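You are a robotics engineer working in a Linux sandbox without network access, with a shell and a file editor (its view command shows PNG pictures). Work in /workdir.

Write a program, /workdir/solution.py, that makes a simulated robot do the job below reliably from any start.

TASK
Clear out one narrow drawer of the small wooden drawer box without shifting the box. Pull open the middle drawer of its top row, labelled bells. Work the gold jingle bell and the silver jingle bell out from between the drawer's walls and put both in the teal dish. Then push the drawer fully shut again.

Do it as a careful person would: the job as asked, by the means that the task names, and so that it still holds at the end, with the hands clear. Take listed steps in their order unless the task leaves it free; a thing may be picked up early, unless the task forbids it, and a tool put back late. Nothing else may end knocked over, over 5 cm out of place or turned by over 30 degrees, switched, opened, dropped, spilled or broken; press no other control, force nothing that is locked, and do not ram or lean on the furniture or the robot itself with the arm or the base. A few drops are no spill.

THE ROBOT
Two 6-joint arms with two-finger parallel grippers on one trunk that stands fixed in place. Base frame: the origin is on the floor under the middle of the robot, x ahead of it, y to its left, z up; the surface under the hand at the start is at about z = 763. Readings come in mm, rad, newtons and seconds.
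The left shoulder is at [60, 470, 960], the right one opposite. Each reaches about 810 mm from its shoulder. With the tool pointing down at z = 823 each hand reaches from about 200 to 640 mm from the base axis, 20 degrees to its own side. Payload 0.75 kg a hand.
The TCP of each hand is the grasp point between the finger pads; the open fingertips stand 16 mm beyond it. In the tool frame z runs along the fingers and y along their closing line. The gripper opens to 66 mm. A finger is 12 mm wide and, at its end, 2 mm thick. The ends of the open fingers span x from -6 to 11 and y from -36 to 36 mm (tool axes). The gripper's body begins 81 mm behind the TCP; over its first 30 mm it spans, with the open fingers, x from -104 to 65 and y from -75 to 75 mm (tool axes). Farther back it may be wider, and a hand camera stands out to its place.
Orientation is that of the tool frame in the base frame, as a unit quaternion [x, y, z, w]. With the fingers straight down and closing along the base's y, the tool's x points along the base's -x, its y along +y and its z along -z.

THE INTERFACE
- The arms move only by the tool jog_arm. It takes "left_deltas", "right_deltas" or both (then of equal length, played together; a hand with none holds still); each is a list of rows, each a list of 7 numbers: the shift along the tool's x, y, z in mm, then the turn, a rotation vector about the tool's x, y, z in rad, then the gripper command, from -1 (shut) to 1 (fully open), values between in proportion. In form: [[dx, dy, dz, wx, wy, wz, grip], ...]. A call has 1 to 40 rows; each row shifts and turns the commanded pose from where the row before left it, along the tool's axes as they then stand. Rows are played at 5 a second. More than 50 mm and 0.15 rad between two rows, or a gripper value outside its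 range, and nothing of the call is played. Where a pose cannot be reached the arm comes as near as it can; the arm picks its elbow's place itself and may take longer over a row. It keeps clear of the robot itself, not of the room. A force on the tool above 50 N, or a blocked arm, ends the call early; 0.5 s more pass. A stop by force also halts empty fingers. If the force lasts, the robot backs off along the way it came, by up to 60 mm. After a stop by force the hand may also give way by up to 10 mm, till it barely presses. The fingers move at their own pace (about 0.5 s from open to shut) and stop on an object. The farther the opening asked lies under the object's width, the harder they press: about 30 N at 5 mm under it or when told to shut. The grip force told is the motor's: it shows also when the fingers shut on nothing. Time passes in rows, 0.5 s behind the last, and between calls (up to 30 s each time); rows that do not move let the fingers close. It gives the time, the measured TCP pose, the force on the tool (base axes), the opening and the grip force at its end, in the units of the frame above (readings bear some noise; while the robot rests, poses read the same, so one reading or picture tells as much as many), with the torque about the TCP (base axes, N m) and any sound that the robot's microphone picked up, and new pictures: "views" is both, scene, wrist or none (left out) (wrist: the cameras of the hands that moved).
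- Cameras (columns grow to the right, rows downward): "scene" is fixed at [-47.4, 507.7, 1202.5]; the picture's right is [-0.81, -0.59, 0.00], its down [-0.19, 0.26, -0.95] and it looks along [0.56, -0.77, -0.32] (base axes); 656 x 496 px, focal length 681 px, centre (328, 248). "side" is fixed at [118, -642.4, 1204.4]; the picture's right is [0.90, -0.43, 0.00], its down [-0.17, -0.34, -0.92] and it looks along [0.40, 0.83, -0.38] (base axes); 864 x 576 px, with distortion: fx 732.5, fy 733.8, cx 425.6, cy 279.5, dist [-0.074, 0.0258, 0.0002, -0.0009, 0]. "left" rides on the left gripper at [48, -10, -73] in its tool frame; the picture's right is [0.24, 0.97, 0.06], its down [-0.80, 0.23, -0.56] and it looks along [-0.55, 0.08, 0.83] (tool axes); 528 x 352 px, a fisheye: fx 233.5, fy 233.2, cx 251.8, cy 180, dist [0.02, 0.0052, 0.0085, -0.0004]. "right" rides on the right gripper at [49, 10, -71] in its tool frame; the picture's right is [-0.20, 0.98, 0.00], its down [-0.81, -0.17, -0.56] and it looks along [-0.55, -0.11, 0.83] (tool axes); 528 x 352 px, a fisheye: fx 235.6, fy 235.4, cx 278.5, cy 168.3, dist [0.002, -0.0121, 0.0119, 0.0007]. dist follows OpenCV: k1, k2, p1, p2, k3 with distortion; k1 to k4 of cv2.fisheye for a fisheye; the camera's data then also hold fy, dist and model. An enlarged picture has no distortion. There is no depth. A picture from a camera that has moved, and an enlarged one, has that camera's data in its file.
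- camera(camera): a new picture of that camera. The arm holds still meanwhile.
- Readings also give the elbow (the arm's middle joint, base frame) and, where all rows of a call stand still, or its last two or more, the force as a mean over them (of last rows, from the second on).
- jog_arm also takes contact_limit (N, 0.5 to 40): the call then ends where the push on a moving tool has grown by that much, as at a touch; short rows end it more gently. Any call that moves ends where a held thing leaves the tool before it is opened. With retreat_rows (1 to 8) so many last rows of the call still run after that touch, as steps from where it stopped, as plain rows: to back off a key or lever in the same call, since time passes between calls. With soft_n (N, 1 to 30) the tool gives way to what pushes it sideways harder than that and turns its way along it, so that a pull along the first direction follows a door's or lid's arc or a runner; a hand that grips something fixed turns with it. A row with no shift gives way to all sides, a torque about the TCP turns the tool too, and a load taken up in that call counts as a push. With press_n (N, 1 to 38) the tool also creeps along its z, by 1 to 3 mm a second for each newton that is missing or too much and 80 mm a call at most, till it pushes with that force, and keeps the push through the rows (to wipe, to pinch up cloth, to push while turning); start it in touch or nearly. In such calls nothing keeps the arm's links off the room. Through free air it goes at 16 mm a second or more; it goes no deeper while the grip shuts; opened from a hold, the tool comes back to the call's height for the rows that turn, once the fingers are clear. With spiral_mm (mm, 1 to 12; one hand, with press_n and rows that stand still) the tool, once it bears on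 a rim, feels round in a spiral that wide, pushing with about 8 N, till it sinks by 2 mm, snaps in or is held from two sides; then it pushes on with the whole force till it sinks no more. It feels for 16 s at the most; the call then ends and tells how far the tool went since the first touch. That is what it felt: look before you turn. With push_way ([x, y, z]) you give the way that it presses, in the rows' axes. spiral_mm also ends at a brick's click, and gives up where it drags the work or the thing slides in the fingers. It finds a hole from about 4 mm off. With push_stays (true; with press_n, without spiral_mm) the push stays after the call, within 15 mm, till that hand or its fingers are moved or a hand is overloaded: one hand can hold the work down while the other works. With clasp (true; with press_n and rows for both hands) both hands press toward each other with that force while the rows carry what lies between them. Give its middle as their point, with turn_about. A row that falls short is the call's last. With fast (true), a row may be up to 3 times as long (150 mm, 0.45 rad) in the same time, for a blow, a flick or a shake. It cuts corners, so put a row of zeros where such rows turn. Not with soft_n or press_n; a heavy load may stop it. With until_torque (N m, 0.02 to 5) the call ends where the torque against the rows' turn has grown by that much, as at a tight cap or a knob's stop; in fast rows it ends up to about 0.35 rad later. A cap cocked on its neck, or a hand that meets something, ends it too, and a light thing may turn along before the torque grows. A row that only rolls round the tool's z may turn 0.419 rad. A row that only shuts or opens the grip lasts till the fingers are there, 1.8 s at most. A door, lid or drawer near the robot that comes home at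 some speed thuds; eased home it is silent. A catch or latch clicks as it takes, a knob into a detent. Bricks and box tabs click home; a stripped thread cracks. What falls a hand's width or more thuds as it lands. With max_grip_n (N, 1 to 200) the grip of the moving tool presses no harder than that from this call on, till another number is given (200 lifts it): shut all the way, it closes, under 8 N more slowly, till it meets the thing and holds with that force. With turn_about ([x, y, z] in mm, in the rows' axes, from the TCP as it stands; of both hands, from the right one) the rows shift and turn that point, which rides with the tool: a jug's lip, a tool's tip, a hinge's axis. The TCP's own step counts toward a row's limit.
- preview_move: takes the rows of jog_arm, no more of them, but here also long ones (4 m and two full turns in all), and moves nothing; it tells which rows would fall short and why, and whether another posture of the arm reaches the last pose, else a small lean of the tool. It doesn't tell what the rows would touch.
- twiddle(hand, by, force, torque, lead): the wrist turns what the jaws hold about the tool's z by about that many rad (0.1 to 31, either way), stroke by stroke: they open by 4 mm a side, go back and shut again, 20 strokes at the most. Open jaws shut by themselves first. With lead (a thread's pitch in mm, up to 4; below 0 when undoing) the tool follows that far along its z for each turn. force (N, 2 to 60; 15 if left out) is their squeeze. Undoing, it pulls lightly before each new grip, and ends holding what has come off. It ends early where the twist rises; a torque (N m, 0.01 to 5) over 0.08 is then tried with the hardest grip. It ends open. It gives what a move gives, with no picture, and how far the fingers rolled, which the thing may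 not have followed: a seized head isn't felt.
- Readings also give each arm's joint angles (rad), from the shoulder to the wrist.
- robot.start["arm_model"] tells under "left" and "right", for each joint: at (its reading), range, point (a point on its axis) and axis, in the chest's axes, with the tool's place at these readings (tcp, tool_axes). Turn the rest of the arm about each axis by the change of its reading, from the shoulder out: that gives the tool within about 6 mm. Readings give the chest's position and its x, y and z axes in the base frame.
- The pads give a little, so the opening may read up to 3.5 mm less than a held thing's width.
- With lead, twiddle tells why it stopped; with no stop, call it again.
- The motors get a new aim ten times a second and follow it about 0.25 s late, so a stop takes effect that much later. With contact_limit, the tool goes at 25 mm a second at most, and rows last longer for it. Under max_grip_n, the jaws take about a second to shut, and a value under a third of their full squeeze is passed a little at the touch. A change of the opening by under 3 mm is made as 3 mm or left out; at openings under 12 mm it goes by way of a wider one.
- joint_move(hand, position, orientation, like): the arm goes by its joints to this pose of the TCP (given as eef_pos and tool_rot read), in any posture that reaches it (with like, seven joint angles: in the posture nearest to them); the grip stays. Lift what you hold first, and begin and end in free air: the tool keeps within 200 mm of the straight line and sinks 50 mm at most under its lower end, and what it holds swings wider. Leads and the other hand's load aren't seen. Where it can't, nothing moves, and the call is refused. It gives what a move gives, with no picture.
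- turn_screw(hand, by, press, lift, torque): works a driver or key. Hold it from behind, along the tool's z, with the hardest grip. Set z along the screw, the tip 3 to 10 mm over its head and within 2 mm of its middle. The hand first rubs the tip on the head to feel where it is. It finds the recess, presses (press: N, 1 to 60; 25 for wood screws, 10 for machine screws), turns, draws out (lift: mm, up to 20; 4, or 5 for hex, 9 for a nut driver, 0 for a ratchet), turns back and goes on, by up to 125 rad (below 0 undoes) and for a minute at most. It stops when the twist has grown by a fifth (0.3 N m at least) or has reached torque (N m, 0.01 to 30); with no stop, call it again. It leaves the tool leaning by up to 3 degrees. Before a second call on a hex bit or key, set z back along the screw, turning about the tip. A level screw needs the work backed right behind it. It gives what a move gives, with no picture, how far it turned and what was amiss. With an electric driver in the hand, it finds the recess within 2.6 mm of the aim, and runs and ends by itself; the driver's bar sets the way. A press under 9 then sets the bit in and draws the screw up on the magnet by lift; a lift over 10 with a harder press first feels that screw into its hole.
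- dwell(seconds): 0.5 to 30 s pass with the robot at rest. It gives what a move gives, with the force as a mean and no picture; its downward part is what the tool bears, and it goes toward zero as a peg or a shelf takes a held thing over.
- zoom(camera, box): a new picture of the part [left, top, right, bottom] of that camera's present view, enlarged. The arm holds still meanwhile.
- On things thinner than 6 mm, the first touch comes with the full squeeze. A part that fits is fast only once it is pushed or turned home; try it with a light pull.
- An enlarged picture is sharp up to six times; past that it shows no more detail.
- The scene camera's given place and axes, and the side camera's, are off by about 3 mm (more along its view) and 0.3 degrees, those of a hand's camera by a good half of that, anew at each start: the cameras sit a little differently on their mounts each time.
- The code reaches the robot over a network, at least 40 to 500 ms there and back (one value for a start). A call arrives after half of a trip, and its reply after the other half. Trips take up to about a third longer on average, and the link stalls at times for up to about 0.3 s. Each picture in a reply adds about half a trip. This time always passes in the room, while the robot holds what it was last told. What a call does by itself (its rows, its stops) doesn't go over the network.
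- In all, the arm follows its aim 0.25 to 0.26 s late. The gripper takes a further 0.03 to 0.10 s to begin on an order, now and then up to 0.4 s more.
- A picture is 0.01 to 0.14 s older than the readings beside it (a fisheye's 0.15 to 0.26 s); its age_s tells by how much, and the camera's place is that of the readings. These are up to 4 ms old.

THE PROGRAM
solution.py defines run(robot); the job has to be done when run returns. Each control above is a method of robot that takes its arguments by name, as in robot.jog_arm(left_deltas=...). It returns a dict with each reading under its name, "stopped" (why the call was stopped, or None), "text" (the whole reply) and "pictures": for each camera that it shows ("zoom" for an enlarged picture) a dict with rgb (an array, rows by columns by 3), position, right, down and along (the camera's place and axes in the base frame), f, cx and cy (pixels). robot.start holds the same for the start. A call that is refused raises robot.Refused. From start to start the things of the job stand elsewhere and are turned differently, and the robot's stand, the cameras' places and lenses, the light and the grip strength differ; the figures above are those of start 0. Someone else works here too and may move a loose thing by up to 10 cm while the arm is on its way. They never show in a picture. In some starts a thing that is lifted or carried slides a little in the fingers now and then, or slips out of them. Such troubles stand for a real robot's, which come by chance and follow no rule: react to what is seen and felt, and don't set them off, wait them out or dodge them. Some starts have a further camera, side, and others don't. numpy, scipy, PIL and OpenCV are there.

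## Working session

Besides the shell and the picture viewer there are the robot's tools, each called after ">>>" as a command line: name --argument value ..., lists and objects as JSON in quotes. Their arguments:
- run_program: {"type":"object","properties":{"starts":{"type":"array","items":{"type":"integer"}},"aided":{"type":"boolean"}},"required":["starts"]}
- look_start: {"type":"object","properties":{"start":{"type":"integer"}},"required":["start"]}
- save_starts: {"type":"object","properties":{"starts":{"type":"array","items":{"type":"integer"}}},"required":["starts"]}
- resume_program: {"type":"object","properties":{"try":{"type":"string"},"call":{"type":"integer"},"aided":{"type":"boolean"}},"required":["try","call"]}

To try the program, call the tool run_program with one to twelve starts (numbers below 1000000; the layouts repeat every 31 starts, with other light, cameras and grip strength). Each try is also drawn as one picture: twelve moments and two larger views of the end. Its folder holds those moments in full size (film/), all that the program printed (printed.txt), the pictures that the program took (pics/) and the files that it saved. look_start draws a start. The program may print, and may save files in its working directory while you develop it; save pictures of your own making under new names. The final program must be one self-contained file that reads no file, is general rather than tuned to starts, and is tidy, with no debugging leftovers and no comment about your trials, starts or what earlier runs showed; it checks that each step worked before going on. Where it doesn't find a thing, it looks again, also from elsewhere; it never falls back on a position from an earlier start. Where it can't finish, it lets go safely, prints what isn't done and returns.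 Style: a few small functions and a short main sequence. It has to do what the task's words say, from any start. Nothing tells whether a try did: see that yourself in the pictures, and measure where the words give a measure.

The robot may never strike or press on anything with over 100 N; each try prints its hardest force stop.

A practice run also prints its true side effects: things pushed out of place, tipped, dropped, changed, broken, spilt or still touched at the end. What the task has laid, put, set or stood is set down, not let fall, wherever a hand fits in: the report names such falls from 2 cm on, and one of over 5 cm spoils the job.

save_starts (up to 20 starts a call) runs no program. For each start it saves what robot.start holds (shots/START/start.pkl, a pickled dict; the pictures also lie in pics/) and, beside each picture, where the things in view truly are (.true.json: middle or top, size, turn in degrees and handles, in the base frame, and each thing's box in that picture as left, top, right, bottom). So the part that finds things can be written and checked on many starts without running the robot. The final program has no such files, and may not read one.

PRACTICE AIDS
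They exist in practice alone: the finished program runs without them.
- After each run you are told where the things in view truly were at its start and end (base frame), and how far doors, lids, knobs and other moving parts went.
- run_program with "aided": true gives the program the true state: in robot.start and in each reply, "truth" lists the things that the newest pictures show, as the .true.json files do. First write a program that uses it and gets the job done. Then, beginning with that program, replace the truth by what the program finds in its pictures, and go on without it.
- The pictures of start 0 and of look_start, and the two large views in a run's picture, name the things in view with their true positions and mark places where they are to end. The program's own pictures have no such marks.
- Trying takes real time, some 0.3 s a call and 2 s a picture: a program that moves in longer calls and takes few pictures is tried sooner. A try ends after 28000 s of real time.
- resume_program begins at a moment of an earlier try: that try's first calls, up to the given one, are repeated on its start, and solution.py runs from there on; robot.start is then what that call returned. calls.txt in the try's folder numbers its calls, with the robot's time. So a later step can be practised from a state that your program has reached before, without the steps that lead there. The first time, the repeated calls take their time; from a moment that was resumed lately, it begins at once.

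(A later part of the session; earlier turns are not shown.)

>>> run_program --starts '[5018,5019,5021,5022,5023,5027,5030,5033,5036,5039,5043,5048]'

```text
start 5018: the program ran to its end; ended at 405 s after 194 calls; force stops 0; side effects: none; picture: runs/030_start5018/film.png
truly, at the start (base frame, mm): bells drawer middle [524.0, 44.0, 840.0], slid to 0.0 (shut 0.0, open 95.0); sorting dish middle [372.0, -149.0, 769.0], turned 76.0 degrees; small drawer box middle [534.0, 44.0, 819.0], turned -89.0 degrees; twine drawer middle [527.0, -50.0, 840.0], slid to 0.0 (shut 0.0, open 95.0); buttons drawer middle [522.0, 137.0, 840.0], slid to 0.0 (shut 0.0, open 95.0); spare drawer middle [527.0, -50.0, 779.0], slid to 0.0 (shut 0.0, open 95.0); foam drawer middle [522.0, 137.0, 779.0], slid to 0.0 (shut 0.0, open 95.0); gems drawer middle [524.0, 44.0, 779.0], slid to 0.0 (shut 0.0, open 95.0); large enamel dot middle [503.0, 268.0, 758.0], turned -75.0 degrees; enamel dot backing film middle [532.0, 246.0, 756.0], turned -75.0 degrees; blue pulpboard tag middle [516.0, 347.0, 756.0], turned -45.0 degrees; cream pulpboard tag middle [436.0, 400.0, 756.0], turned -86.0 degrees; ink pad lid middle [638.0, -250.0, 768.0], turned -72.0 degrees
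truly, at the end (base frame, mm): bells drawer middle [524.0, 42.0, 840.0], slid to 0.0 (shut 0.0, open 95.0); jingle bell middle [382.0, -140.0, 768.0], turned 84.0 degrees; sorting dish middle [372.0, -149.0, 769.0], turned 76.0 degrees; jingle bell middle [369.0, -167.0, 768.0], turned -128.0 degrees; small drawer box middle [534.0, 42.0, 819.0], turned -88.0 degrees; cream pulpboard tag middle [436.0, 400.0, 756.0], turned -86.0 degrees; blue pulpboard tag middle [516.0, 347.0, 756.0], turned -45.0 degrees; large enamel dot middle [503.0, 268.0, 758.0], turned -75.0 degrees; cocoa card middle [555.0, -408.0, 763.0], turned -87.0 degrees; enamel dot backing film middle [532.0, 246.0, 756.0], turned -75.0 degrees; pull tab middle [580.0, -484.0, 763.0], slid to 0.0 (shut 0.0, open 12.0); buttons drawer middle [521.0, 135.0, 840.0], slid to 0.0 (shut 0.0, open 95.0); clear stamp block middle [568.0, -554.0, 769.0], turned -88.0 degrees
truly, parts that move: bells drawer slides from 0 (shut) to 95 (open) mm: 0 at the start, 0 to 95 on the way, 0 at the end; twine drawer slides from 0 (shut) to 95 (open) mm: 0 at the start, 0 to 0 on the way, 0 at the end; buttons drawer slides from 0 (shut) to 95 (open) mm: 0 at the start, 0 to 0 on the way, 0 at the end; spare drawer slides from 0 (shut) to 95 (open) mm: 0 at the start, 0 to 0 on the way, 0 at the end; foam drawer slides from 0 (shut) to 95 (open) mm: 0 at the start, 0 to 0 on the way, 0 at the end; gems drawer slides from 0 (shut) to 95 (open) mm: 0 at the start, 0 to 0 on the way, 0 at the end; pull tab slides from 0 (shut) to 12 (open) mm: 0 at the start, 0 to 0 on the way, 0 at the end; stamp press lid turns from 0 (shut) to 186 (open) degrees: -1.2 at the start, -1.2 to -1.2 on the way, -1.2 at the end

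start 5019: the program ran to its end; ended at 429 s after 194 calls; force stops 0; side effects: none; picture: runs/030_start5019/film.png
truly, at the start (base frame, mm): bells drawer middle [499.0, 47.0, 842.0], slid to 0.0 (shut 0.0, open 95.0); sorting dish middle [368.0, -78.0, 771.0], turned 7.0 degrees; small drawer box middle [509.0, 47.0, 822.0], turned -91.0 degrees; twine spool middle [476.0, -29.0, 846.0], turned -91.0 degrees; twine drawer middle [499.0, -46.0, 842.0], slid to 0.0 (shut 0.0, open 95.0); buttons drawer middle [500.0, 140.0, 842.0], slid to 0.0 (shut 0.0, open 95.0); spare drawer middle [499.0, -46.0, 781.0], slid to 0.0 (shut 0.0, open 95.0); foam drawer middle [500.0, 140.0, 781.0], slid to 0.0 (shut 0.0, open 95.0); gems drawer middle [499.0, 47.0, 781.0], slid to 0.0 (shut 0.0, open 95.0); enamel dot backing film middle [503.0, 258.0, 758.0], turned -111.0 degrees; blue pulpboard tag middle [560.0, 339.0, 758.0], turned -84.0 degrees; ink pad lid middle [646.0, -261.0, 770.0], turned -74.0 degrees; cream pulpboard tag middle [537.0, 397.0, 758.0], turned -64.0 degrees
truly, at the end (base frame, mm): bells drawer middle [499.0, 46.0, 842.0], slid to 0.0 (shut 0.0, open 95.0); jingle bell middle [362.0, -65.0, 770.0], turned 86.0 degrees; sorting dish middle [368.0, -78.0, 771.0], turned 7.0 degrees; jingle bell middle [361.0, -92.0, 770.0], turned 83.0 degrees; small drawer box middle [509.0, 46.0, 822.0], turned -90.0 degrees; cream pulpboard tag middle [537.0, 397.0, 758.0], turned -64.0 degrees; cocoa card middle [557.0, -416.0, 766.0], turned -88.0 degrees; enamel dot backing film middle [503.0, 258.0, 758.0], turned -111.0 degrees; blue pulpboard tag middle [560.0, 339.0, 758.0], turned -84.0 degrees; buttons drawer middle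 [500.0, 140.0, 842.0], slid to 0.0 (shut 0.0, open 95.0); pull tab middle [580.0, -493.0, 765.0], slid to 0.0 (shut 0.0, open 12.0); clear stamp block middle [566.0, -563.0, 771.0], turned -90.0 degrees; foam drawer middle [500.0, 140.0, 781.0], slid to 0.0 (shut 0.0, open 95.0)
truly, parts that move: bells drawer slides from 0 (shut) to 95 (open) mm: 0 at the start, 0 to 93.2 on the way, 0 at the end; twine drawer slides from 0 (shut) to 95 (open) mm: 0 at the start, 0 to 0 on the way, 0 at the end; buttons drawer slides from 0 (shut) to 95 (open) mm: 0 at the start, 0 to 0 on the way, 0 at the end; spare drawer slides from 0 (shut) to 95 (open) mm: 0 at the start, 0 to 0 on the way, 0 at the end; foam drawer slides from 0 (shut) to 95 (open) mm: 0 at the start, 0 to 0 on the way, 0 at the end; gems drawer slides from 0 (shut) to 95 (open) mm: 0 at the start, 0 to 0 on the way, 0 at the end; pull tab slides from 0 (shut) to 12 (open) mm: 0 at the start, 0 to 0 on the way, 0 at the end; stamp press lid turns from 0 (shut) to 186 (open) degrees: -1.2 at the start, -1.2 to -1.2 on the way, -1.2 at the end

start 5021: the program ran to its end; ended at 373 s after 181 calls; force stops 0; side effects: none; picture: runs/030_start5021/film.png
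truly, at the start (base frame, mm): bells drawer middle [592.0, 2.0, 850.0], slid to 0.0 (shut 0.0, open 95.0); sorting dish middle [418.0, -149.0, 778.0], turned 94.0 degrees; small drawer box middle [602.0, 3.0, 830.0], turned -87.0 degrees; twine drawer middle [598.0, -91.0, 850.0], slid to 0.0 (shut 0.0, open 95.0); spare drawer middle [598.0, -91.0, 789.0], slid to 0.0 (shut 0.0, open 95.0); gems drawer middle [592.0, 2.0, 789.0], slid to 0.0 (shut 0.0, open 95.0); buttons drawer middle [586.0, 95.0, 850.0], slid to 0.0 (shut 0.0, open 95.0); foam drawer middle [586.0, 95.0, 789.0], slid to 0.0 (shut 0.0, open 95.0); ink pad lid middle [716.0, -288.0, 779.0], turned -70.0 degrees; cocoa card middle [638.0, -449.0, 774.0], turned -85.0 degrees; large enamel dot middle [529.0, 226.0, 768.0], turned -61.0 degrees; large enamel dot middle [540.0, 232.0, 768.0], turned -61.0 degrees; large enamel dot middle [550.0, 237.0, 768.0], turned -61.0 degrees; enamel dot backing film middle [563.0, 212.0, 766.0], turned -61.0 degrees; large enamel dot middle [560.0, 243.0, 768.0], turned -61.0 degrees
truly, at the end (base frame, mm): bells drawer middle [592.0, 2.0, 850.0], slid to 0.0 (shut 0.0, open 95.0); jingle bell middle [430.0, -142.0, 779.0], turned -122.0 degrees; sorting dish middle [418.0, -149.0, 778.0], turned 94.0 degrees; jingle bell middle [407.0, -154.0, 779.0], turned 102.0 degrees; small drawer box middle [602.0, 2.0, 830.0], turned -87.0 degrees; cream pulpboard tag middle [568.0, 380.0, 767.0], turned -82.0 degrees; blue pulpboard tag middle [571.0, 308.0, 767.0], turned -33.0 degrees; large enamel dot middle [529.0, 226.0, 768.0], turned -61.0 degrees; large enamel dot middle [540.0, 232.0, 768.0], turned -61.0 degrees; cocoa card middle [638.0, -449.0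, 774.0], turned -85.0 degrees; enamel dot backing film middle [563.0, 212.0, 766.0], turned -61.0 degrees
truly, parts that move: bells drawer slides from 0 (shut) to 95 (open) mm: 0 at the start, 0 to 95 on the way, 0 at the end; twine drawer slides from 0 (shut) to 95 (open) mm: 0 at the start, 0 to 0 on the way, 0 at the end; spare drawer slides from 0 (shut) to 95 (open) mm: 0 at the start, 0 to 0 on the way, 0 at the end; gems drawer slides from 0 (shut) to 95 (open) mm: 0 at the start, 0 to 0 on the way, 0 at the end; buttons drawer slides from 0 (shut) to 95 (open) mm: 0 at the start, 0 to 0 on the way, 0 at the end; foam drawer slides from 0 (shut) to 95 (open) mm: 0 at the start, 0 to 0 on the way, 0 at the end; stamp press lid turns from 0 (shut) to 186 (open) degrees: -1.2 at the start, -1.2 to -1.2 on the way, -1.2 at the end; press crank turns from 0 (shut) to 1080 (open) degrees: 0 at the start, 0 to 0 on the way, 0 at the end

start 5022: the program ran to its end; ended at 360 s after 187 calls; force stops 0; side effects: none; picture: runs/030_start5022/film.png
truly, at the start (base frame, mm): bells drawer middle [592.0, 27.0, 847.0], slid to 0.0 (shut 0.0, open 95.0); sorting dish middle [423.0, -119.0, 775.0], turned -132.0 degrees; small drawer box middle [601.0, 27.0, 827.0], turned -88.0 degrees; twine spool middle [571.0, -50.0, 850.0], turned -88.0 degrees; buttons drawer middle [589.0, 120.0, 847.0], slid to 0.0 (shut 0.0, open 95.0); twine drawer middle [595.0, -66.0, 847.0], slid to 0.0 (shut 0.0, open 95.0); large enamel dot middle [481.0, 268.0, 765.0], turned -85.0 degrees; enamel dot backing film middle [506.0, 242.0, 763.0], turned -85.0 degrees; large enamel dot middle [492.0, 269.0, 765.0], turned -85.0 degrees; large enamel dot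 middle [504.0, 270.0, 765.0], turned -85.0 degrees; large enamel dot middle [515.0, 271.0, 765.0], turned -85.0 degrees; foam drawer middle [589.0, 120.0, 786.0], slid to 0.0 (shut 0.0, open 95.0); spare drawer middle [595.0, -66.0, 786.0], slid to 0.0 (shut 0.0, open 95.0); blue pulpboard tag middle [512.0, 345.0, 764.0], turned -54.0 degrees; gems drawer middle [592.0, 27.0, 786.0], slid to 0.0 (shut 0.0, open 95.0); cream pulpboard tag middle [592.0, 381.0, 764.0], turned -148.0 degrees
truly, at the end (base frame, mm): bells drawer middle [591.0, 27.0, 847.0], slid to 0.3 (shut 0.0, open 95.0); jingle bell middle [433.0, -133.0, 776.0], turned -154.0 degrees; sorting dish middle [423.0, -117.0, 775.0], turned -132.0 degrees; jingle bell middle [415.0, -131.0, 776.0], turned 125.0 degrees; small drawer box middle [601.0, 27.0, 827.0], turned -88.0 degrees; blue pulpboard tag middle [512.0, 345.0, 764.0], turned -54.0 degrees; large enamel dot middle [481.0, 268.0, 765.0], turned -85.0 degrees; small enamel dot middle [482.0, 257.0, 765.0], turned -85.0 degrees; large enamel dot middle [492.0, 269.0, 765.0], turned -85.0 degrees; small enamel dot middle [483.0, 248.0, 765.0], turned -85.0 degrees; small enamel dot middle [494.0, 258.0, 765.0], turned -85.0 degrees; large enamel dot middle [504.0, 270.0, 765.0], turned -85.0 degrees; small enamel dot middle [484.0, 239.0, 765.0], turned -85.0 degrees; small enamel dot middle [494.0, 249.0, 765.0], turned -85.0 degrees; small enamel dot middle [505.0, 259.0, 765.0], turned -85.0 degrees; large enamel dot middle [515.0, 271.0, 765.0], turned -85.0 degrees
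truly, parts that move: bells drawer slides from 0 (shut) to 95 (open) mm: 0 at the start, 0 to 94 on the way, 0.3 at the end; buttons drawer slides from 0 (shut) to 95 (open) mm: 0 at the start, 0 to 0 on the way, 0 at the end; twine drawer slides from 0 (shut) to 95 (open) mm: 0 at the start, 0 to 0 on the way, 0 at the end; foam drawer slides from 0 (shut) to 95 (open) mm: 0 at the start, 0 to 0 on the way, 0 at the end; spare drawer slides from 0 (shut) to 95 (open) mm: 0 at the start, 0 to 0 on the way, 0 at the end; gems drawer slides from 0 (shut) to 95 (open) mm: 0 at the start, 0 to 0 on the way, 0 at the end; stamp press lid turns from 0 (shut) to 186 (open) degrees: -1.2 at the start, -1.2 to -1.2 on the way, -1.2 at the end; press crank turns from 0 (shut) to 1080 (open) degrees: 0 at the start, 0 to 0 on the way, 0 at the end

start 5023: the program ran to its end; ended at 342 s after 181 calls; force stops 0; side effects: none; picture: runs/030_start5023/film.png
truly, at the start (base frame, mm): bells drawer middle [604.0, 139.0, 843.0], slid to 0.0 (shut 0.0, open 95.0); sorting dish middle [429.0, 20.0, 772.0], turned 121.0 degrees; small drawer box middle [613.0, 139.0, 822.0], turned -91.0 degrees; buttons drawer middle [605.0, 233.0, 843.0], slid to 0.0 (shut 0.0, open 95.0); twine drawer middle [602.0, 46.0, 843.0], slid to 0.0 (shut 0.0, open 95.0); foam drawer middle [605.0, 233.0, 782.0], slid to 0.0 (shut 0.0, open 95.0); spare drawer middle [602.0, 46.0, 782.0], slid to 0.0 (shut 0.0, open 95.0); gems drawer middle [604.0, 139.0, 782.0], slid to 0.0 (shut 0.0, open 95.0); enamel dot backing film middle [628.0, 344.0, 759.0], turned -98.0 degrees; blue pulpboard tag middle [615.0, 461.0, 759.0], turned -124.0 degrees; cocoa card middle [617.0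, -313.0, 766.0], turned -89.0 degrees; cream pulpboard tag middle [565.0, 530.0, 759.0], turned -78.0 degrees
truly, at the end (base frame, mm): bells drawer middle [603.0, 139.0, 843.0], slid to 0.1 (shut 0.0, open 95.0); jingle bell middle [417.0, 15.0, 771.0], turned -21.0 degrees; sorting dish middle [429.0, 20.0, 772.0], turned 121.0 degrees; jingle bell middle [427.0, 33.0, 771.0], turned 13.0 degrees; small drawer box middle [613.0, 139.0, 822.0], turned -91.0 degrees; cream pulpboard tag middle [565.0, 530.0, 759.0], turned -78.0 degrees; buttons drawer middle [604.0, 233.0, 843.0], slid to 0.0 (shut 0.0, open 95.0); blue pulpboard tag middle [615.0, 461.0, 759.0], turned -124.0 degrees
truly, parts that move: bells drawer slides from 0 (shut) to 95 (open) mm: 0 at the start, 0 to 94.1 on the way, 0.1 at the end; buttons drawer slides from 0 (shut) to 95 (open) mm: 0 at the start, 0 to 0 on the way, 0 at the end; twine drawer slides from 0 (shut) to 95 (open) mm: 0 at the start, 0 to 0 on the way, 0 at the end; foam drawer slides from 0 (shut) to 95 (open) mm: 0 at the start, 0 to 0 on the way, 0 at the end; spare drawer slides from 0 (shut) to 95 (open) mm: 0 at the start, 0 to 0 on the way, 0 at the end; gems drawer slides from 0 (shut) to 95 (open) mm: 0 at the start, 0 to 0 on the way, 0 at the end; stamp press lid turns from 0 (shut) to 186 (open) degrees: -1.2 at the start, -1.2 to -1.2 on the way, -1.2 at the end; press crank turns from 0 (shut) to 1080 (open) degrees: 0 at the start, 0 to 0 on the way, 0 at the end

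start 5027: the program ran to its end; ended at 341 s after 172 calls; force stops 0; side effects: none; picture: runs/030_start5027/film.png
truly, at the start (base frame, mm): bells drawer middle [539.0, -86.0, 836.0], slid to 0.0 (shut 0.0, open 95.0); sorting dish middle [354.0, -251.0, 764.0], turned 12.0 degrees; small drawer box middle [549.0, -87.0, 816.0], turned -96.0 degrees; buttons drawer middle [549.0, 7.0, 836.0], slid to 0.0 (shut 0.0, open 95.0); enamel dot backing film middle [483.0, 147.0, 752.0], turned -105.0 degrees; foam drawer middle [549.0, 7.0, 775.0], slid to 0.0 (shut 0.0, open 95.0); twine drawer middle [529.0, -179.0, 836.0], slid to 0.0 (shut 0.0, open 95.0); gems drawer middle [539.0, -86.0, 775.0], slid to 0.0 (shut 0.0, open 95.0); blue pulpboard tag middle [510.0, 231.0, 752.0], turned -94.0 degrees; spare drawer middle [529.0, -179.0, 775.0], slid to 0.0 (shut 0.0, open 95.0); cream pulpboard tag middle [497.0, 287.0, 752.0], turned -105.0 degrees; ink pad lid middle [613.0, -392.0, 764.0], turned -80.0 degrees
truly, at the end (base frame, mm): bells drawer middle [539.0, -86.0, 836.0], slid to 0.1 (shut 0.0, open 95.0); jingle bell middle [345.0, -270.0, 764.0], turned -139.0 degrees; sorting dish middle [354.0, -251.0, 764.0], turned 12.0 degrees; jingle bell middle [349.0, -238.0, 764.0], turned -134.0 degrees; small drawer box middle [549.0, -87.0, 816.0], turned -96.0 degrees; cocoa card middle [509.0, -538.0, 760.0], turned -94.0 degrees; cream pulpboard tag middle [497.0, 287.0, 752.0], turned -105.0 degrees; twine spool middle [508.0, -159.0, 838.0], turned -96.0 degrees; twine drawer middle [529.0, -179.0, 836.0], slid to 0.0 (shut 0.0, open 95.0); blue pulpboard tag middle [510.0, 231.0, 752.0], turned -94.0 degrees; large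 enamel dot middle [469.0, 180.0, 754.0], turned -105.0 degrees; pull tab middle [524.0, -617.0, 759.0], slid to 0.0 (shut 0.0, open 12.0); large enamel dot middle [480.0, 177.0, 754.0], turned -105.0 degrees; ink pad lid middle [613.0, -392.0, 764.0], turned -80.0 degrees; large enamel dot middle [491.0, 174.0, 754.0], turned -105.0 degrees; spare drawer middle [529.0, -179.0, 775.0], slid to 0.0 (shut 0.0, open 95.0)
truly, parts that move: bells drawer slides from 0 (shut) to 95 (open) mm: 0 at the start, 0 to 95 on the way, 0.1 at the end; buttons drawer slides from 0 (shut) to 95 (open) mm: 0 at the start, 0 to 0 on the way, 0 at the end; foam drawer slides from 0 (shut) to 95 (open) mm: 0 at the start, 0 to 0 on the way, 0 at the end; twine drawer slides from 0 (shut) to 95 (open) mm: 0 at the start, 0 to 0 on the way, 0 at the end; gems drawer slides from 0 (shut) to 95 (open) mm: 0 at the start, 0 to 0 on the way, 0 at the end; spare drawer slides from 0 (shut) to 95 (open) mm: 0 at the start, 0 to 0 on the way, 0 at the end; pull tab slides from 0 (shut) to 12 (open) mm: 0 at the start, 0 to 0 on the way, 0 at the end; stamp press lid turns from 0 (shut) to 186 (open) degrees: -1.2 at the start, -1.2 to -1.2 on the way, -1.2 at the end

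start 5030: the program ran to its end; ended at 339 s after 170 calls; force stops 0; side effects: none; picture: runs/030_start5030/film.png
truly, at the start (base frame, mm): bells drawer middle [514.0, -56.0, 836.0], slid to 0.0 (shut 0.0, open 95.0); sorting dish middle [304.0, -233.0, 764.0], turned -140.0 degrees; small drawer box middle [524.0, -57.0, 815.0], turned -95.0 degrees; buttons drawer middle [522.0, 37.0, 836.0], slid to 0.0 (shut 0.0, open 95.0); foam drawer middle [522.0, 37.0, 775.0], slid to 0.0 (shut 0.0, open 95.0); twine drawer middle [507.0, -149.0, 836.0], slid to 0.0 (shut 0.0, open 95.0); gems drawer middle [514.0, -56.0, 775.0], slid to 0.0 (shut 0.0, open 95.0); enamel dot backing film middle [533.0, 171.0, 752.0], turned -99.0 degrees; blue pulpboard tag middle [456.0, 283.0, 752.0], turned -135.0 degrees; spare drawer middle [507.0, -149.0, 775.0], slid to 0.0 (shut 0.0, open 95.0); cream pulpboard tag middle [550.0, 318.0, 752.0], turned -100.0 degrees
truly, at the end (base frame, mm): bells drawer middle [514.0, -55.0, 836.0], slid to 0.0 (shut 0.0, open 95.0); jingle bell middle [314.0, -244.0, 764.0], turned 28.0 degrees; sorting dish middle [304.0, -233.0, 764.0], turned -140.0 degrees; jingle bell middle [291.0, -225.0, 764.0], turned -119.0 degrees; small drawer box middle [524.0, -56.0, 815.0], turned -95.0 degrees; blue pulpboard tag middle [456.0, 283.0, 752.0], turned -135.0 degrees; cocoa card middle [497.0, -508.0, 759.0], turned -93.0 degrees; pull tab middle [514.0, -587.0, 759.0], slid to -0.0 (shut 0.0, open 12.0); twine drawer middle [506.0, -148.0, 836.0], slid to 0.0 (shut 0.0, open 95.0); twine spool middle [485.0, -129.0, 837.0], turned -95.0 degrees; cream pulpboard tag middle [550.0, 318.0, 752.0], turned -100.0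 degrees; glass craft mat middle [569.0, -525.0, 755.0], turned -95.0 degrees; clear stamp block middle [495.0, -655.0, 765.0], turned -94.0 degrees; ink pad lid middle [596.0, -360.0, 764.0], turned -78.0 degrees; spare drawer middle [506.0, -148.0, 775.0], slid to 0.0 (shut 0.0, open 95.0)
truly, parts that move: bells drawer slides from 0 (shut) to 95 (open) mm: 0 at the start, 0 to 95 on the way, 0 at the end; buttons drawer slides from 0 (shut) to 95 (open) mm: 0 at the start, 0 to 0 on the way, 0 at the end; foam drawer slides from 0 (shut) to 95 (open) mm: 0 at the start, 0 to 0 on the way, 0 at the end; twine drawer slides from 0 (shut) to 95 (open) mm: 0 at the start, 0 to 0 on the way, 0 at the end; gems drawer slides from 0 (shut) to 95 (open) mm: 0 at the start, 0 to 0 on the way, 0 at the end; spare drawer slides from 0 (shut) to 95 (open) mm: 0 at the start, 0 to 0 on the way, 0 at the end; pull tab slides from 0 (shut) to 12 (open) mm: -0 at the start, -0 to -0 on the way, -0 at the end; stamp press lid turns from 0 (shut) to 186 (open) degrees: -1.2 at the start, -1.2 to -1.2 on the way, -1.2 at the end

start 5033: the program ran to its end; ended at 323 s after 175 calls; force stops 0; side effects: none; picture: runs/030_start5033/film.png
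truly, at the start (base frame, mm): bells drawer middle [628.0, -65.0, 845.0], slid to 0.0 (shut 0.0, open 95.0); sorting dish middle [434.0, -176.0, 775.0], turned -69.0 degrees; small drawer box middle [638.0, -65.0, 825.0], turned -94.0 degrees; twine drawer middle [622.0, -158.0, 845.0], slid to 0.0 (shut 0.0, open 95.0); cocoa card middle [616.0, -518.0, 769.0], turned -92.0 degrees; buttons drawer middle [635.0, 28.0, 845.0], slid to 0.0 (shut 0.0, open 95.0); spare drawer middle [622.0, -158.0, 784.0], slid to 0.0 (shut 0.0, open 95.0); small enamel dot middle [579.0, 141.0, 763.0], turned -121.0 degrees; ink pad lid middle [714.0, -368.0, 774.0], turned -77.0 degrees; small enamel dot middle [584.0, 149.0, 763.0], turned -121.0 degrees; small enamel dot middle [589.0, 157.0, 763.0], turned -121.0 degrees; small enamel dot middle [594.0, 143.0, 763.0], turned -121.0 degrees; small enamel dot middle [593.0, 165.0, 763.0], turned -121.0 degrees; small enamel dot middle [599.0, 151.0, 763.0], turned -121.0 degrees; blue pulpboard tag middle [564.0, 237.0, 762.0], turned -142.0 degrees; enamel dot backing film middle [613.0, 154.0, 761.0], turned -121.0 degrees
truly, at the end (base frame, mm): bells drawer middle [628.0, -65.0, 845.0], slid to 0.1 (shut 0.0, open 95.0); jingle bell middle [419.0, -177.0, 775.0], turned 10.0 degrees; sorting dish middle [434.0, -176.0, 775.0], turned -69.0 degrees; jingle bell middle [448.0, -171.0, 774.0], turned 51.0 degrees; small drawer box middle [638.0, -66.0, 825.0], turned -94.0 degrees; cream pulpboard tag middle [580.0, 333.0, 762.0], turned -59.0 degrees; cocoa card middle [616.0, -518.0, 769.0], turned -92.0 degrees; blue pulpboard tag middle [564.0, 237.0, 762.0], turned -142.0 degrees
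truly, parts that move: bells drawer slides from 0 (shut) to 95 (open) mm: 0 at the start, 0 to 92.8 on the way, 0.1 at the end; twine drawer slides from 0 (shut) to 95 (open) mm: 0 at the start, 0 to 0 on the way, 0 at the end; buttons drawer slides from 0 (shut) to 95 (open) mm: 0 at the start, 0 to 0 on the way, 0 at the end; spare drawer slides from 0 (shut) to 95 (open) mm: 0 at the start, 0 to 0 on the way, 0 at the end; foam drawer slides from 0 (shut) to 95 (open) mm: 0 at the start, 0 to 0 on the way, 0 at the end; gems drawer slides from 0 (shut) to 95 (open) mm: 0 at the start, 0 to 0 on the way, 0 at the end

start 5036: the program ran to its end; ended at 385 s after 195 calls; force stops 0; side effects: none; picture: runs/030_start5036/film.png
truly, at the start (base frame, mm): bells drawer middle [532.0, 25.0, 839.0], slid to 0.0 (shut 0.0, open 95.0); sorting dish middle [375.0, -101.0, 768.0], turned -163.0 degrees; small drawer box middle [542.0, 25.0, 818.0], turned -90.0 degrees; buttons drawer middle [532.0, 118.0, 839.0], slid to 0.0 (shut 0.0, open 95.0); enamel dot backing film middle [447.0, 234.0, 755.0], turned -89.0 degrees; twine drawer middle [533.0, -68.0, 839.0], slid to 0.0 (shut 0.0, open 95.0); foam drawer middle [532.0, 118.0, 778.0], slid to 0.0 (shut 0.0, open 95.0); blue pulpboard tag middle [469.0, 333.0, 755.0], turned -88.0 degrees; gems drawer middle [532.0, 25.0, 778.0], slid to 0.0 (shut 0.0, open 95.0); spare drawer middle [533.0, -68.0, 778.0], slid to 0.0 (shut 0.0, open 95.0); cream pulpboard tag middle [478.0, 419.0, 755.0], turned -50.0 degrees
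truly, at the end (base frame, mm): bells drawer middle [533.0, 24.0, 839.0], slid to 0.3 (shut 0.0, open 95.0); jingle bell middle [390.0, -90.0, 767.0], turned 97.0 degrees; sorting dish middle [375.0, -101.0, 768.0], turned -163.0 degrees; jingle bell middle [353.0, -96.0, 767.0], turned 15.0 degrees; small drawer box middle [543.0, 24.0, 818.0], turned -90.0 degrees; cream pulpboard tag middle [478.0, 419.0, 755.0], turned -50.0 degrees; blue pulpboard tag middle [469.0, 333.0, 755.0], turned -88.0 degrees; large enamel dot middle [424.0, 262.0, 757.0], turned -89.0 degrees; large enamel dot middle [436.0, 262.0, 757.0], turned -89.0 degrees; small enamel dot middle [424.0, 251.0, 757.0], turned -89.0 degrees; small enamel dot middle [424.0, 242.0, 757.0], turned -89.0 degrees; large enamel dot middle [447.0, 262.0, 757.0], turned -89.0 degrees; small enamel dot middle [436.0, 251.0, 757.0], turned -89.0 degrees; small enamel dot middle [425.0, 233.0, 757.0], turned -89.0 degrees; small enamel dot middle [436.0, 242.0, 757.0], turned -89.0 degrees; large enamel dot middle [459.0, 263.0, 757.0], turned -89.0 degrees
truly, parts that move: bells drawer slides from 0 (shut) to 95 (open) mm: 0 at the start, 0 to 95 on the way, 0.3 at the end; buttons drawer slides from 0 (shut) to 95 (open) mm: 0 at the start, 0 to 0 on the way, 0 at the end; twine drawer slides from 0 (shut) to 95 (open) mm: 0 at the start, 0 to 0 on the way, 0 at the end; foam drawer slides from 0 (shut) to 95 (open) mm: 0 at the start, 0 to 0 on the way, 0 at the end; gems drawer slides from 0 (shut) to 95 (open) mm: 0 at the start, 0 to 0 on the way, 0 at the end; spare drawer slides from 0 (shut) to 95 (open) mm: 0 at the start, 0 to 0 on the way, 0 at the end; pull tab slides from 0 (shut) to 12 (open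) mm: 0 at the start, 0 to 0 on the way, 0 at the end; stamp press lid turns from 0 (shut) to 186 (open) degrees: -1.2 at the start, -1.2 to -1.2 on the way, -1.2 at the end

start 5039: the program ran to its end; ended at 255 s after 156 calls; force stops 0; side effects: none; picture: runs/030_start5039/film.png
truly, at the start (base frame, mm): bells drawer middle [550.0, 793.0, 844.0], slid to 0.0 (shut 0.0, open 95.0); sorting dish middle [407.0, 597.0, 772.0], turned 1.0 degrees; small drawer box middle [560.0, 795.0, 824.0], turned -84.0 degrees; twine drawer middle [560.0, 701.0, 844.0], slid to 0.0 (shut 0.0, open 95.0); front of the card base middle [420.0, -192.0, 760.0], turned to -0.0 degrees (shut 0.0, open 178.0); folded red card base middle [420.0, -192.0, 760.0], turned -84.0 degrees; cocoa card middle [619.0, 346.0, 768.0], turned -82.0 degrees; spare drawer middle [560.0, 701.0, 783.0], slid to 0.0 (shut 0.0, open 95.0); ink pad lid middle [688.0, 510.0, 772.0], turned -67.0 degrees; blank pulpboard tag middle [599.0, -31.0, 760.0], turned -80.0 degrees; pull tab middle [651.0, 272.0, 767.0], slid to 0.0 (shut 0.0, open 12.0); glass craft mat middle [693.0, 343.0, 763.0], turned -84.0 degrees; gems drawer middle [550.0, 793.0, 783.0], slid to 0.0 (shut 0.0, open 95.0)
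truly, at the end (base frame, mm): bells drawer middle [551.0, 794.0, 844.0], slid to 0.0 (shut 0.0, open 95.0); jingle bell middle [402.0, 610.0, 772.0], turned -120.0 degrees; sorting dish middle [407.0, 597.0, 772.0], turned 1.0 degrees; jingle bell middle [415.0, 584.0, 773.0], turned 68.0 degrees; small drawer box middle [561.0, 795.0, 824.0], turned -84.0 degrees; front of the card base middle [420.0, -192.0, 760.0], turned to -0.0 degrees (shut 0.0, open 178.0); folded red card base middle [420.0, -192.0, 760.0], turned -84.0 degrees; cocoa card middle [619.0, 346.0, 768.0], turned -82.0 degrees; twine spool middle [537.0, 716.0, 848.0], turned -84.0 degrees; twine drawer middle [561.0, 701.0, 844.0], slid to 0.0 (shut 0.0, open 95.0)
truly, parts that move: bells drawer slides from 0 (shut) to 95 (open) mm: 0 at the start, 0 to 93.4 on the way, 0 at the end; twine drawer slides from 0 (shut) to 95 (open) mm: 0 at the start, 0 to 0 on the way, 0 at the end; front of the card base turns from 0 (shut) to 178 (open) degrees: -0 at the start, -0 to -0 on the way, -0 at the end; spare drawer slides from 0 (shut) to 95 (open) mm: 0 at the start, 0 to 0 on the way, 0 at the end; pull tab slides from 0 (shut) to 12 (open) mm: 0 at the start, 0 to 0 on the way, 0 at the end; gems drawer slides from 0 (shut) to 95 (open) mm: 0 at the start, 0 to 0 on the way, 0 at the end; buttons drawer slides from 0 (shut) to 95 (open) mm: 0 at the start, 0 to 0 on the way, 0 at the end; foam drawer slides from 0 (shut) to 95 (open) mm: 0 at the start, 0 to 0 on the way, 0 at the end

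start 5043: the program ran to its end; ended at 450 s after 240 calls; force stops 0; side effects: none; picture: runs/030_start5043/film.png
truly, at the start (base frame, mm): bells drawer middle [622.0, 42.0, 845.0], slid to 0.0 (shut 0.0, open 95.0); sorting dish middle [445.0, -61.0, 773.0], turned 55.0 degrees; small drawer box middle [632.0, 41.0, 824.0], turned -94.0 degrees; buttons drawer middle [628.0, 135.0, 845.0], slid to 0.0 (shut 0.0, open 95.0); enamel dot backing film middle [567.0, 264.0, 761.0], turned -89.0 degrees; foam drawer middle [628.0, 135.0, 784.0], slid to 0.0 (shut 0.0, open 95.0); gems drawer middle [622.0, 42.0, 784.0], slid to 0.0 (shut 0.0, open 95.0); twine drawer middle [617.0, -51.0, 845.0], slid to 0.0 (shut 0.0, open 95.0); blue pulpboard tag middle [634.0, 347.0, 761.0], turned -96.0 degrees; spare drawer middle [617.0, -51.0, 784.0], slid to 0.0 (shut 0.0, open 95.0); cream pulpboard tag middle [655.0, 411.0, 761.0], turned -82.0 degrees; press crank middle [801.0, 276.0, 893.0], turned to 0.0 degrees (shut 0.0, open 1080.0)
truly, at the end (base frame, mm): bells drawer middle [624.0, 40.0, 845.0], slid to 0.2 (shut 0.0, open 95.0); jingle bell middle [434.0, -76.0, 774.0], turned -7.0 degrees; sorting dish middle [445.0, -61.0, 773.0], turned 55.0 degrees; jingle bell middle [458.0, -65.0, 775.0], turned 163.0 degrees; small drawer box middle [634.0, 39.0, 824.0], turned -92.0 degrees; large enamel dot middle [544.0, 291.0, 763.0], turned -89.0 degrees; small enamel dot middle [544.0, 280.0, 763.0], turned -89.0 degrees; large enamel dot middle [556.0, 291.0, 763.0], turned -89.0 degrees; small enamel dot middle [545.0, 271.0, 763.0], turned -89.0 degrees; small enamel dot middle [556.0, 280.0, 763.0], turned -89.0 degrees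; small enamel dot middle [545.0, 262.0, 763.0], turned -89.0 degrees; large enamel dot middle [567.0, 292.0, 763.0], turned -89.0 degrees; small enamel dot middle [556.0, 271.0, 763.0], turned -89.0 degrees; small enamel dot middle [545.0, 253.0, 763.0], turned -89.0 degrees; small enamel dot middle [556.0, 262.0, 763.0], turned -89.0 degrees; small enamel dot middle [545.0, 244.0, 763.0], turned -89.0 degrees
truly, parts that move: bells drawer slides from 0 (shut) to 95 (open) mm: 0 at the start, 0 to 92.2 on the way, 0.2 at the end; buttons drawer slides from 0 (shut) to 95 (open) mm: 0 at the start, 0 to 0 on the way, 0 at the end; foam drawer slides from 0 (shut) to 95 (open) mm: 0 at the start, 0 to 0 on the way, 0 at the end; gems drawer slides from 0 (shut) to 95 (open) mm: 0 at the start, 0 to 0 on the way, 0 at the end; twine drawer slides from 0 (shut) to 95 (open) mm: 0 at the start, 0 to 0 on the way, 0 at the end; spare drawer slides from 0 (shut) to 95 (open) mm: 0 at the start, 0 to 0 on the way, 0 at the end; press crank turns from 0 (shut) to 1080 (open) degrees: 0 at the start, 0 to 0 on the way, 0 at the end; stamp press lid turns from 0 (shut) to 186 (open) degrees: -1.2 at the start, -1.2 to -1.2 on the way, -1.2 at the end

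start 5048: the program ran to its end; ended at 345 s after 176 calls; force stops 0; side effects: none; picture: runs/030_start5048/film.png
truly, at the start (base frame, mm): bells drawer middle [634.0, -18.0, 846.0], slid to 0.0 (shut 0.0, open 95.0); sorting dish middle [464.0, -176.0, 775.0], turned 116.0 degrees; small drawer box middle [644.0, -18.0, 825.0], turned -93.0 degrees; twine drawer middle [629.0, -111.0, 846.0], slid to 0.0 (shut 0.0, open 95.0); spare drawer middle [629.0, -111.0, 785.0], slid to 0.0 (shut 0.0, open 95.0); cocoa card middle [629.0, -471.0, 769.0], turned -91.0 degrees; buttons drawer middle [639.0, 75.0, 846.0], slid to 0.0 (shut 0.0, open 95.0); ink pad lid middle [724.0, -320.0, 774.0], turned -77.0 degrees; gems drawer middle [634.0, -18.0, 785.0], slid to 0.0 (shut 0.0, open 95.0); foam drawer middle [639.0, 75.0, 785.0], slid to 0.0 (shut 0.0, open 95.0); enamel dot backing film middle [615.0, 200.0, 762.0], turned -120.0 degrees; glass craft mat middle [702.0, -486.0, 764.0], turned -93.0 degrees; large enamel dot middle [610.0, 236.0, 764.0], turned -120.0 degrees; pull tab middle [649.0, -549.0, 769.0], slid to 0.0 (shut 0.0, open 12.0); large enamel dot middle [620.0, 230.0, 764.0], turned -120.0 degrees; large enamel dot middle [630.0, 224.0, 764.0], turned -120.0 degrees
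truly, at the end (base frame, mm): bells drawer middle [634.0, -18.0, 846.0], slid to 0.0 (shut 0.0, open 95.0); jingle bell middle [451.0, -171.0, 774.0], turned -161.0 degrees; sorting dish middle [464.0, -176.0, 775.0], turned 116.0 degrees; jingle bell middle [474.0, -168.0, 774.0], turned -132.0 degrees; small drawer box middle [643.0, -18.0, 825.0], turned -93.0 degrees; cocoa card middle [629.0, -471.0, 769.0], turned -91.0 degrees
truly, parts that move: bells drawer slides from 0 (shut) to 95 (open) mm: 0 at the start, 0 to 93.3 on the way, 0 at the end; twine drawer slides from 0 (shut) to 95 (open) mm: 0 at the start, 0 to 0 on the way, 0 at the end; spare drawer slides from 0 (shut) to 95 (open) mm: 0 at the start, 0 to 0 on the way, 0 at the end; buttons drawer slides from 0 (shut) to 95 (open) mm: 0 at the start, 0 to 0 on the way, 0 at the end; gems drawer slides from 0 (shut) to 95 (open) mm: 0 at the start, 0 to 0 on the way, 0 at the end; foam drawer slides from 0 (shut) to 95 (open) mm: 0 at the start, 0 to 0 on the way, 0 at the end; pull tab slides from 0 (shut) to 12 (open) mm: 0 at the start, 0 to 0 on the way, 0 at the end; press crank turns from 0 (shut) to 1080 (open) degrees: 0 at the start, 0 to 0 on the way, 0 at the end
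```

```bash
cd /workdir; ls -d runs/030_*; for d in runs/030_*; do echo "== $d"; grep -i -c "" $d/calls.txt; grep -i -n "left the tool\|thud\|slip\|stopped" $d/calls.txt | head -8; cat $d/printed.txt | tail -8; done
```

```text
runs/030_start5018
runs/030_start5019
runs/030_start5021
runs/030_start5022
runs/030_start5023
runs/030_start5027
runs/030_start5030
runs/030_start5033
runs/030_start5036
runs/030_start5039
runs/030_start5043
runs/030_start5048
== runs/030_start5018
194
== runs/030_start5019
194
== runs/030_start5021
181
== runs/030_start5022
187
== runs/030_start5023
181
== runs/030_start5027
172
== runs/030_start5030
170
== runs/030_start5033
175
== runs/030_start5036
195
== runs/030_start5039
156
== runs/030_start5043
240
== runs/030_start5048
176
```

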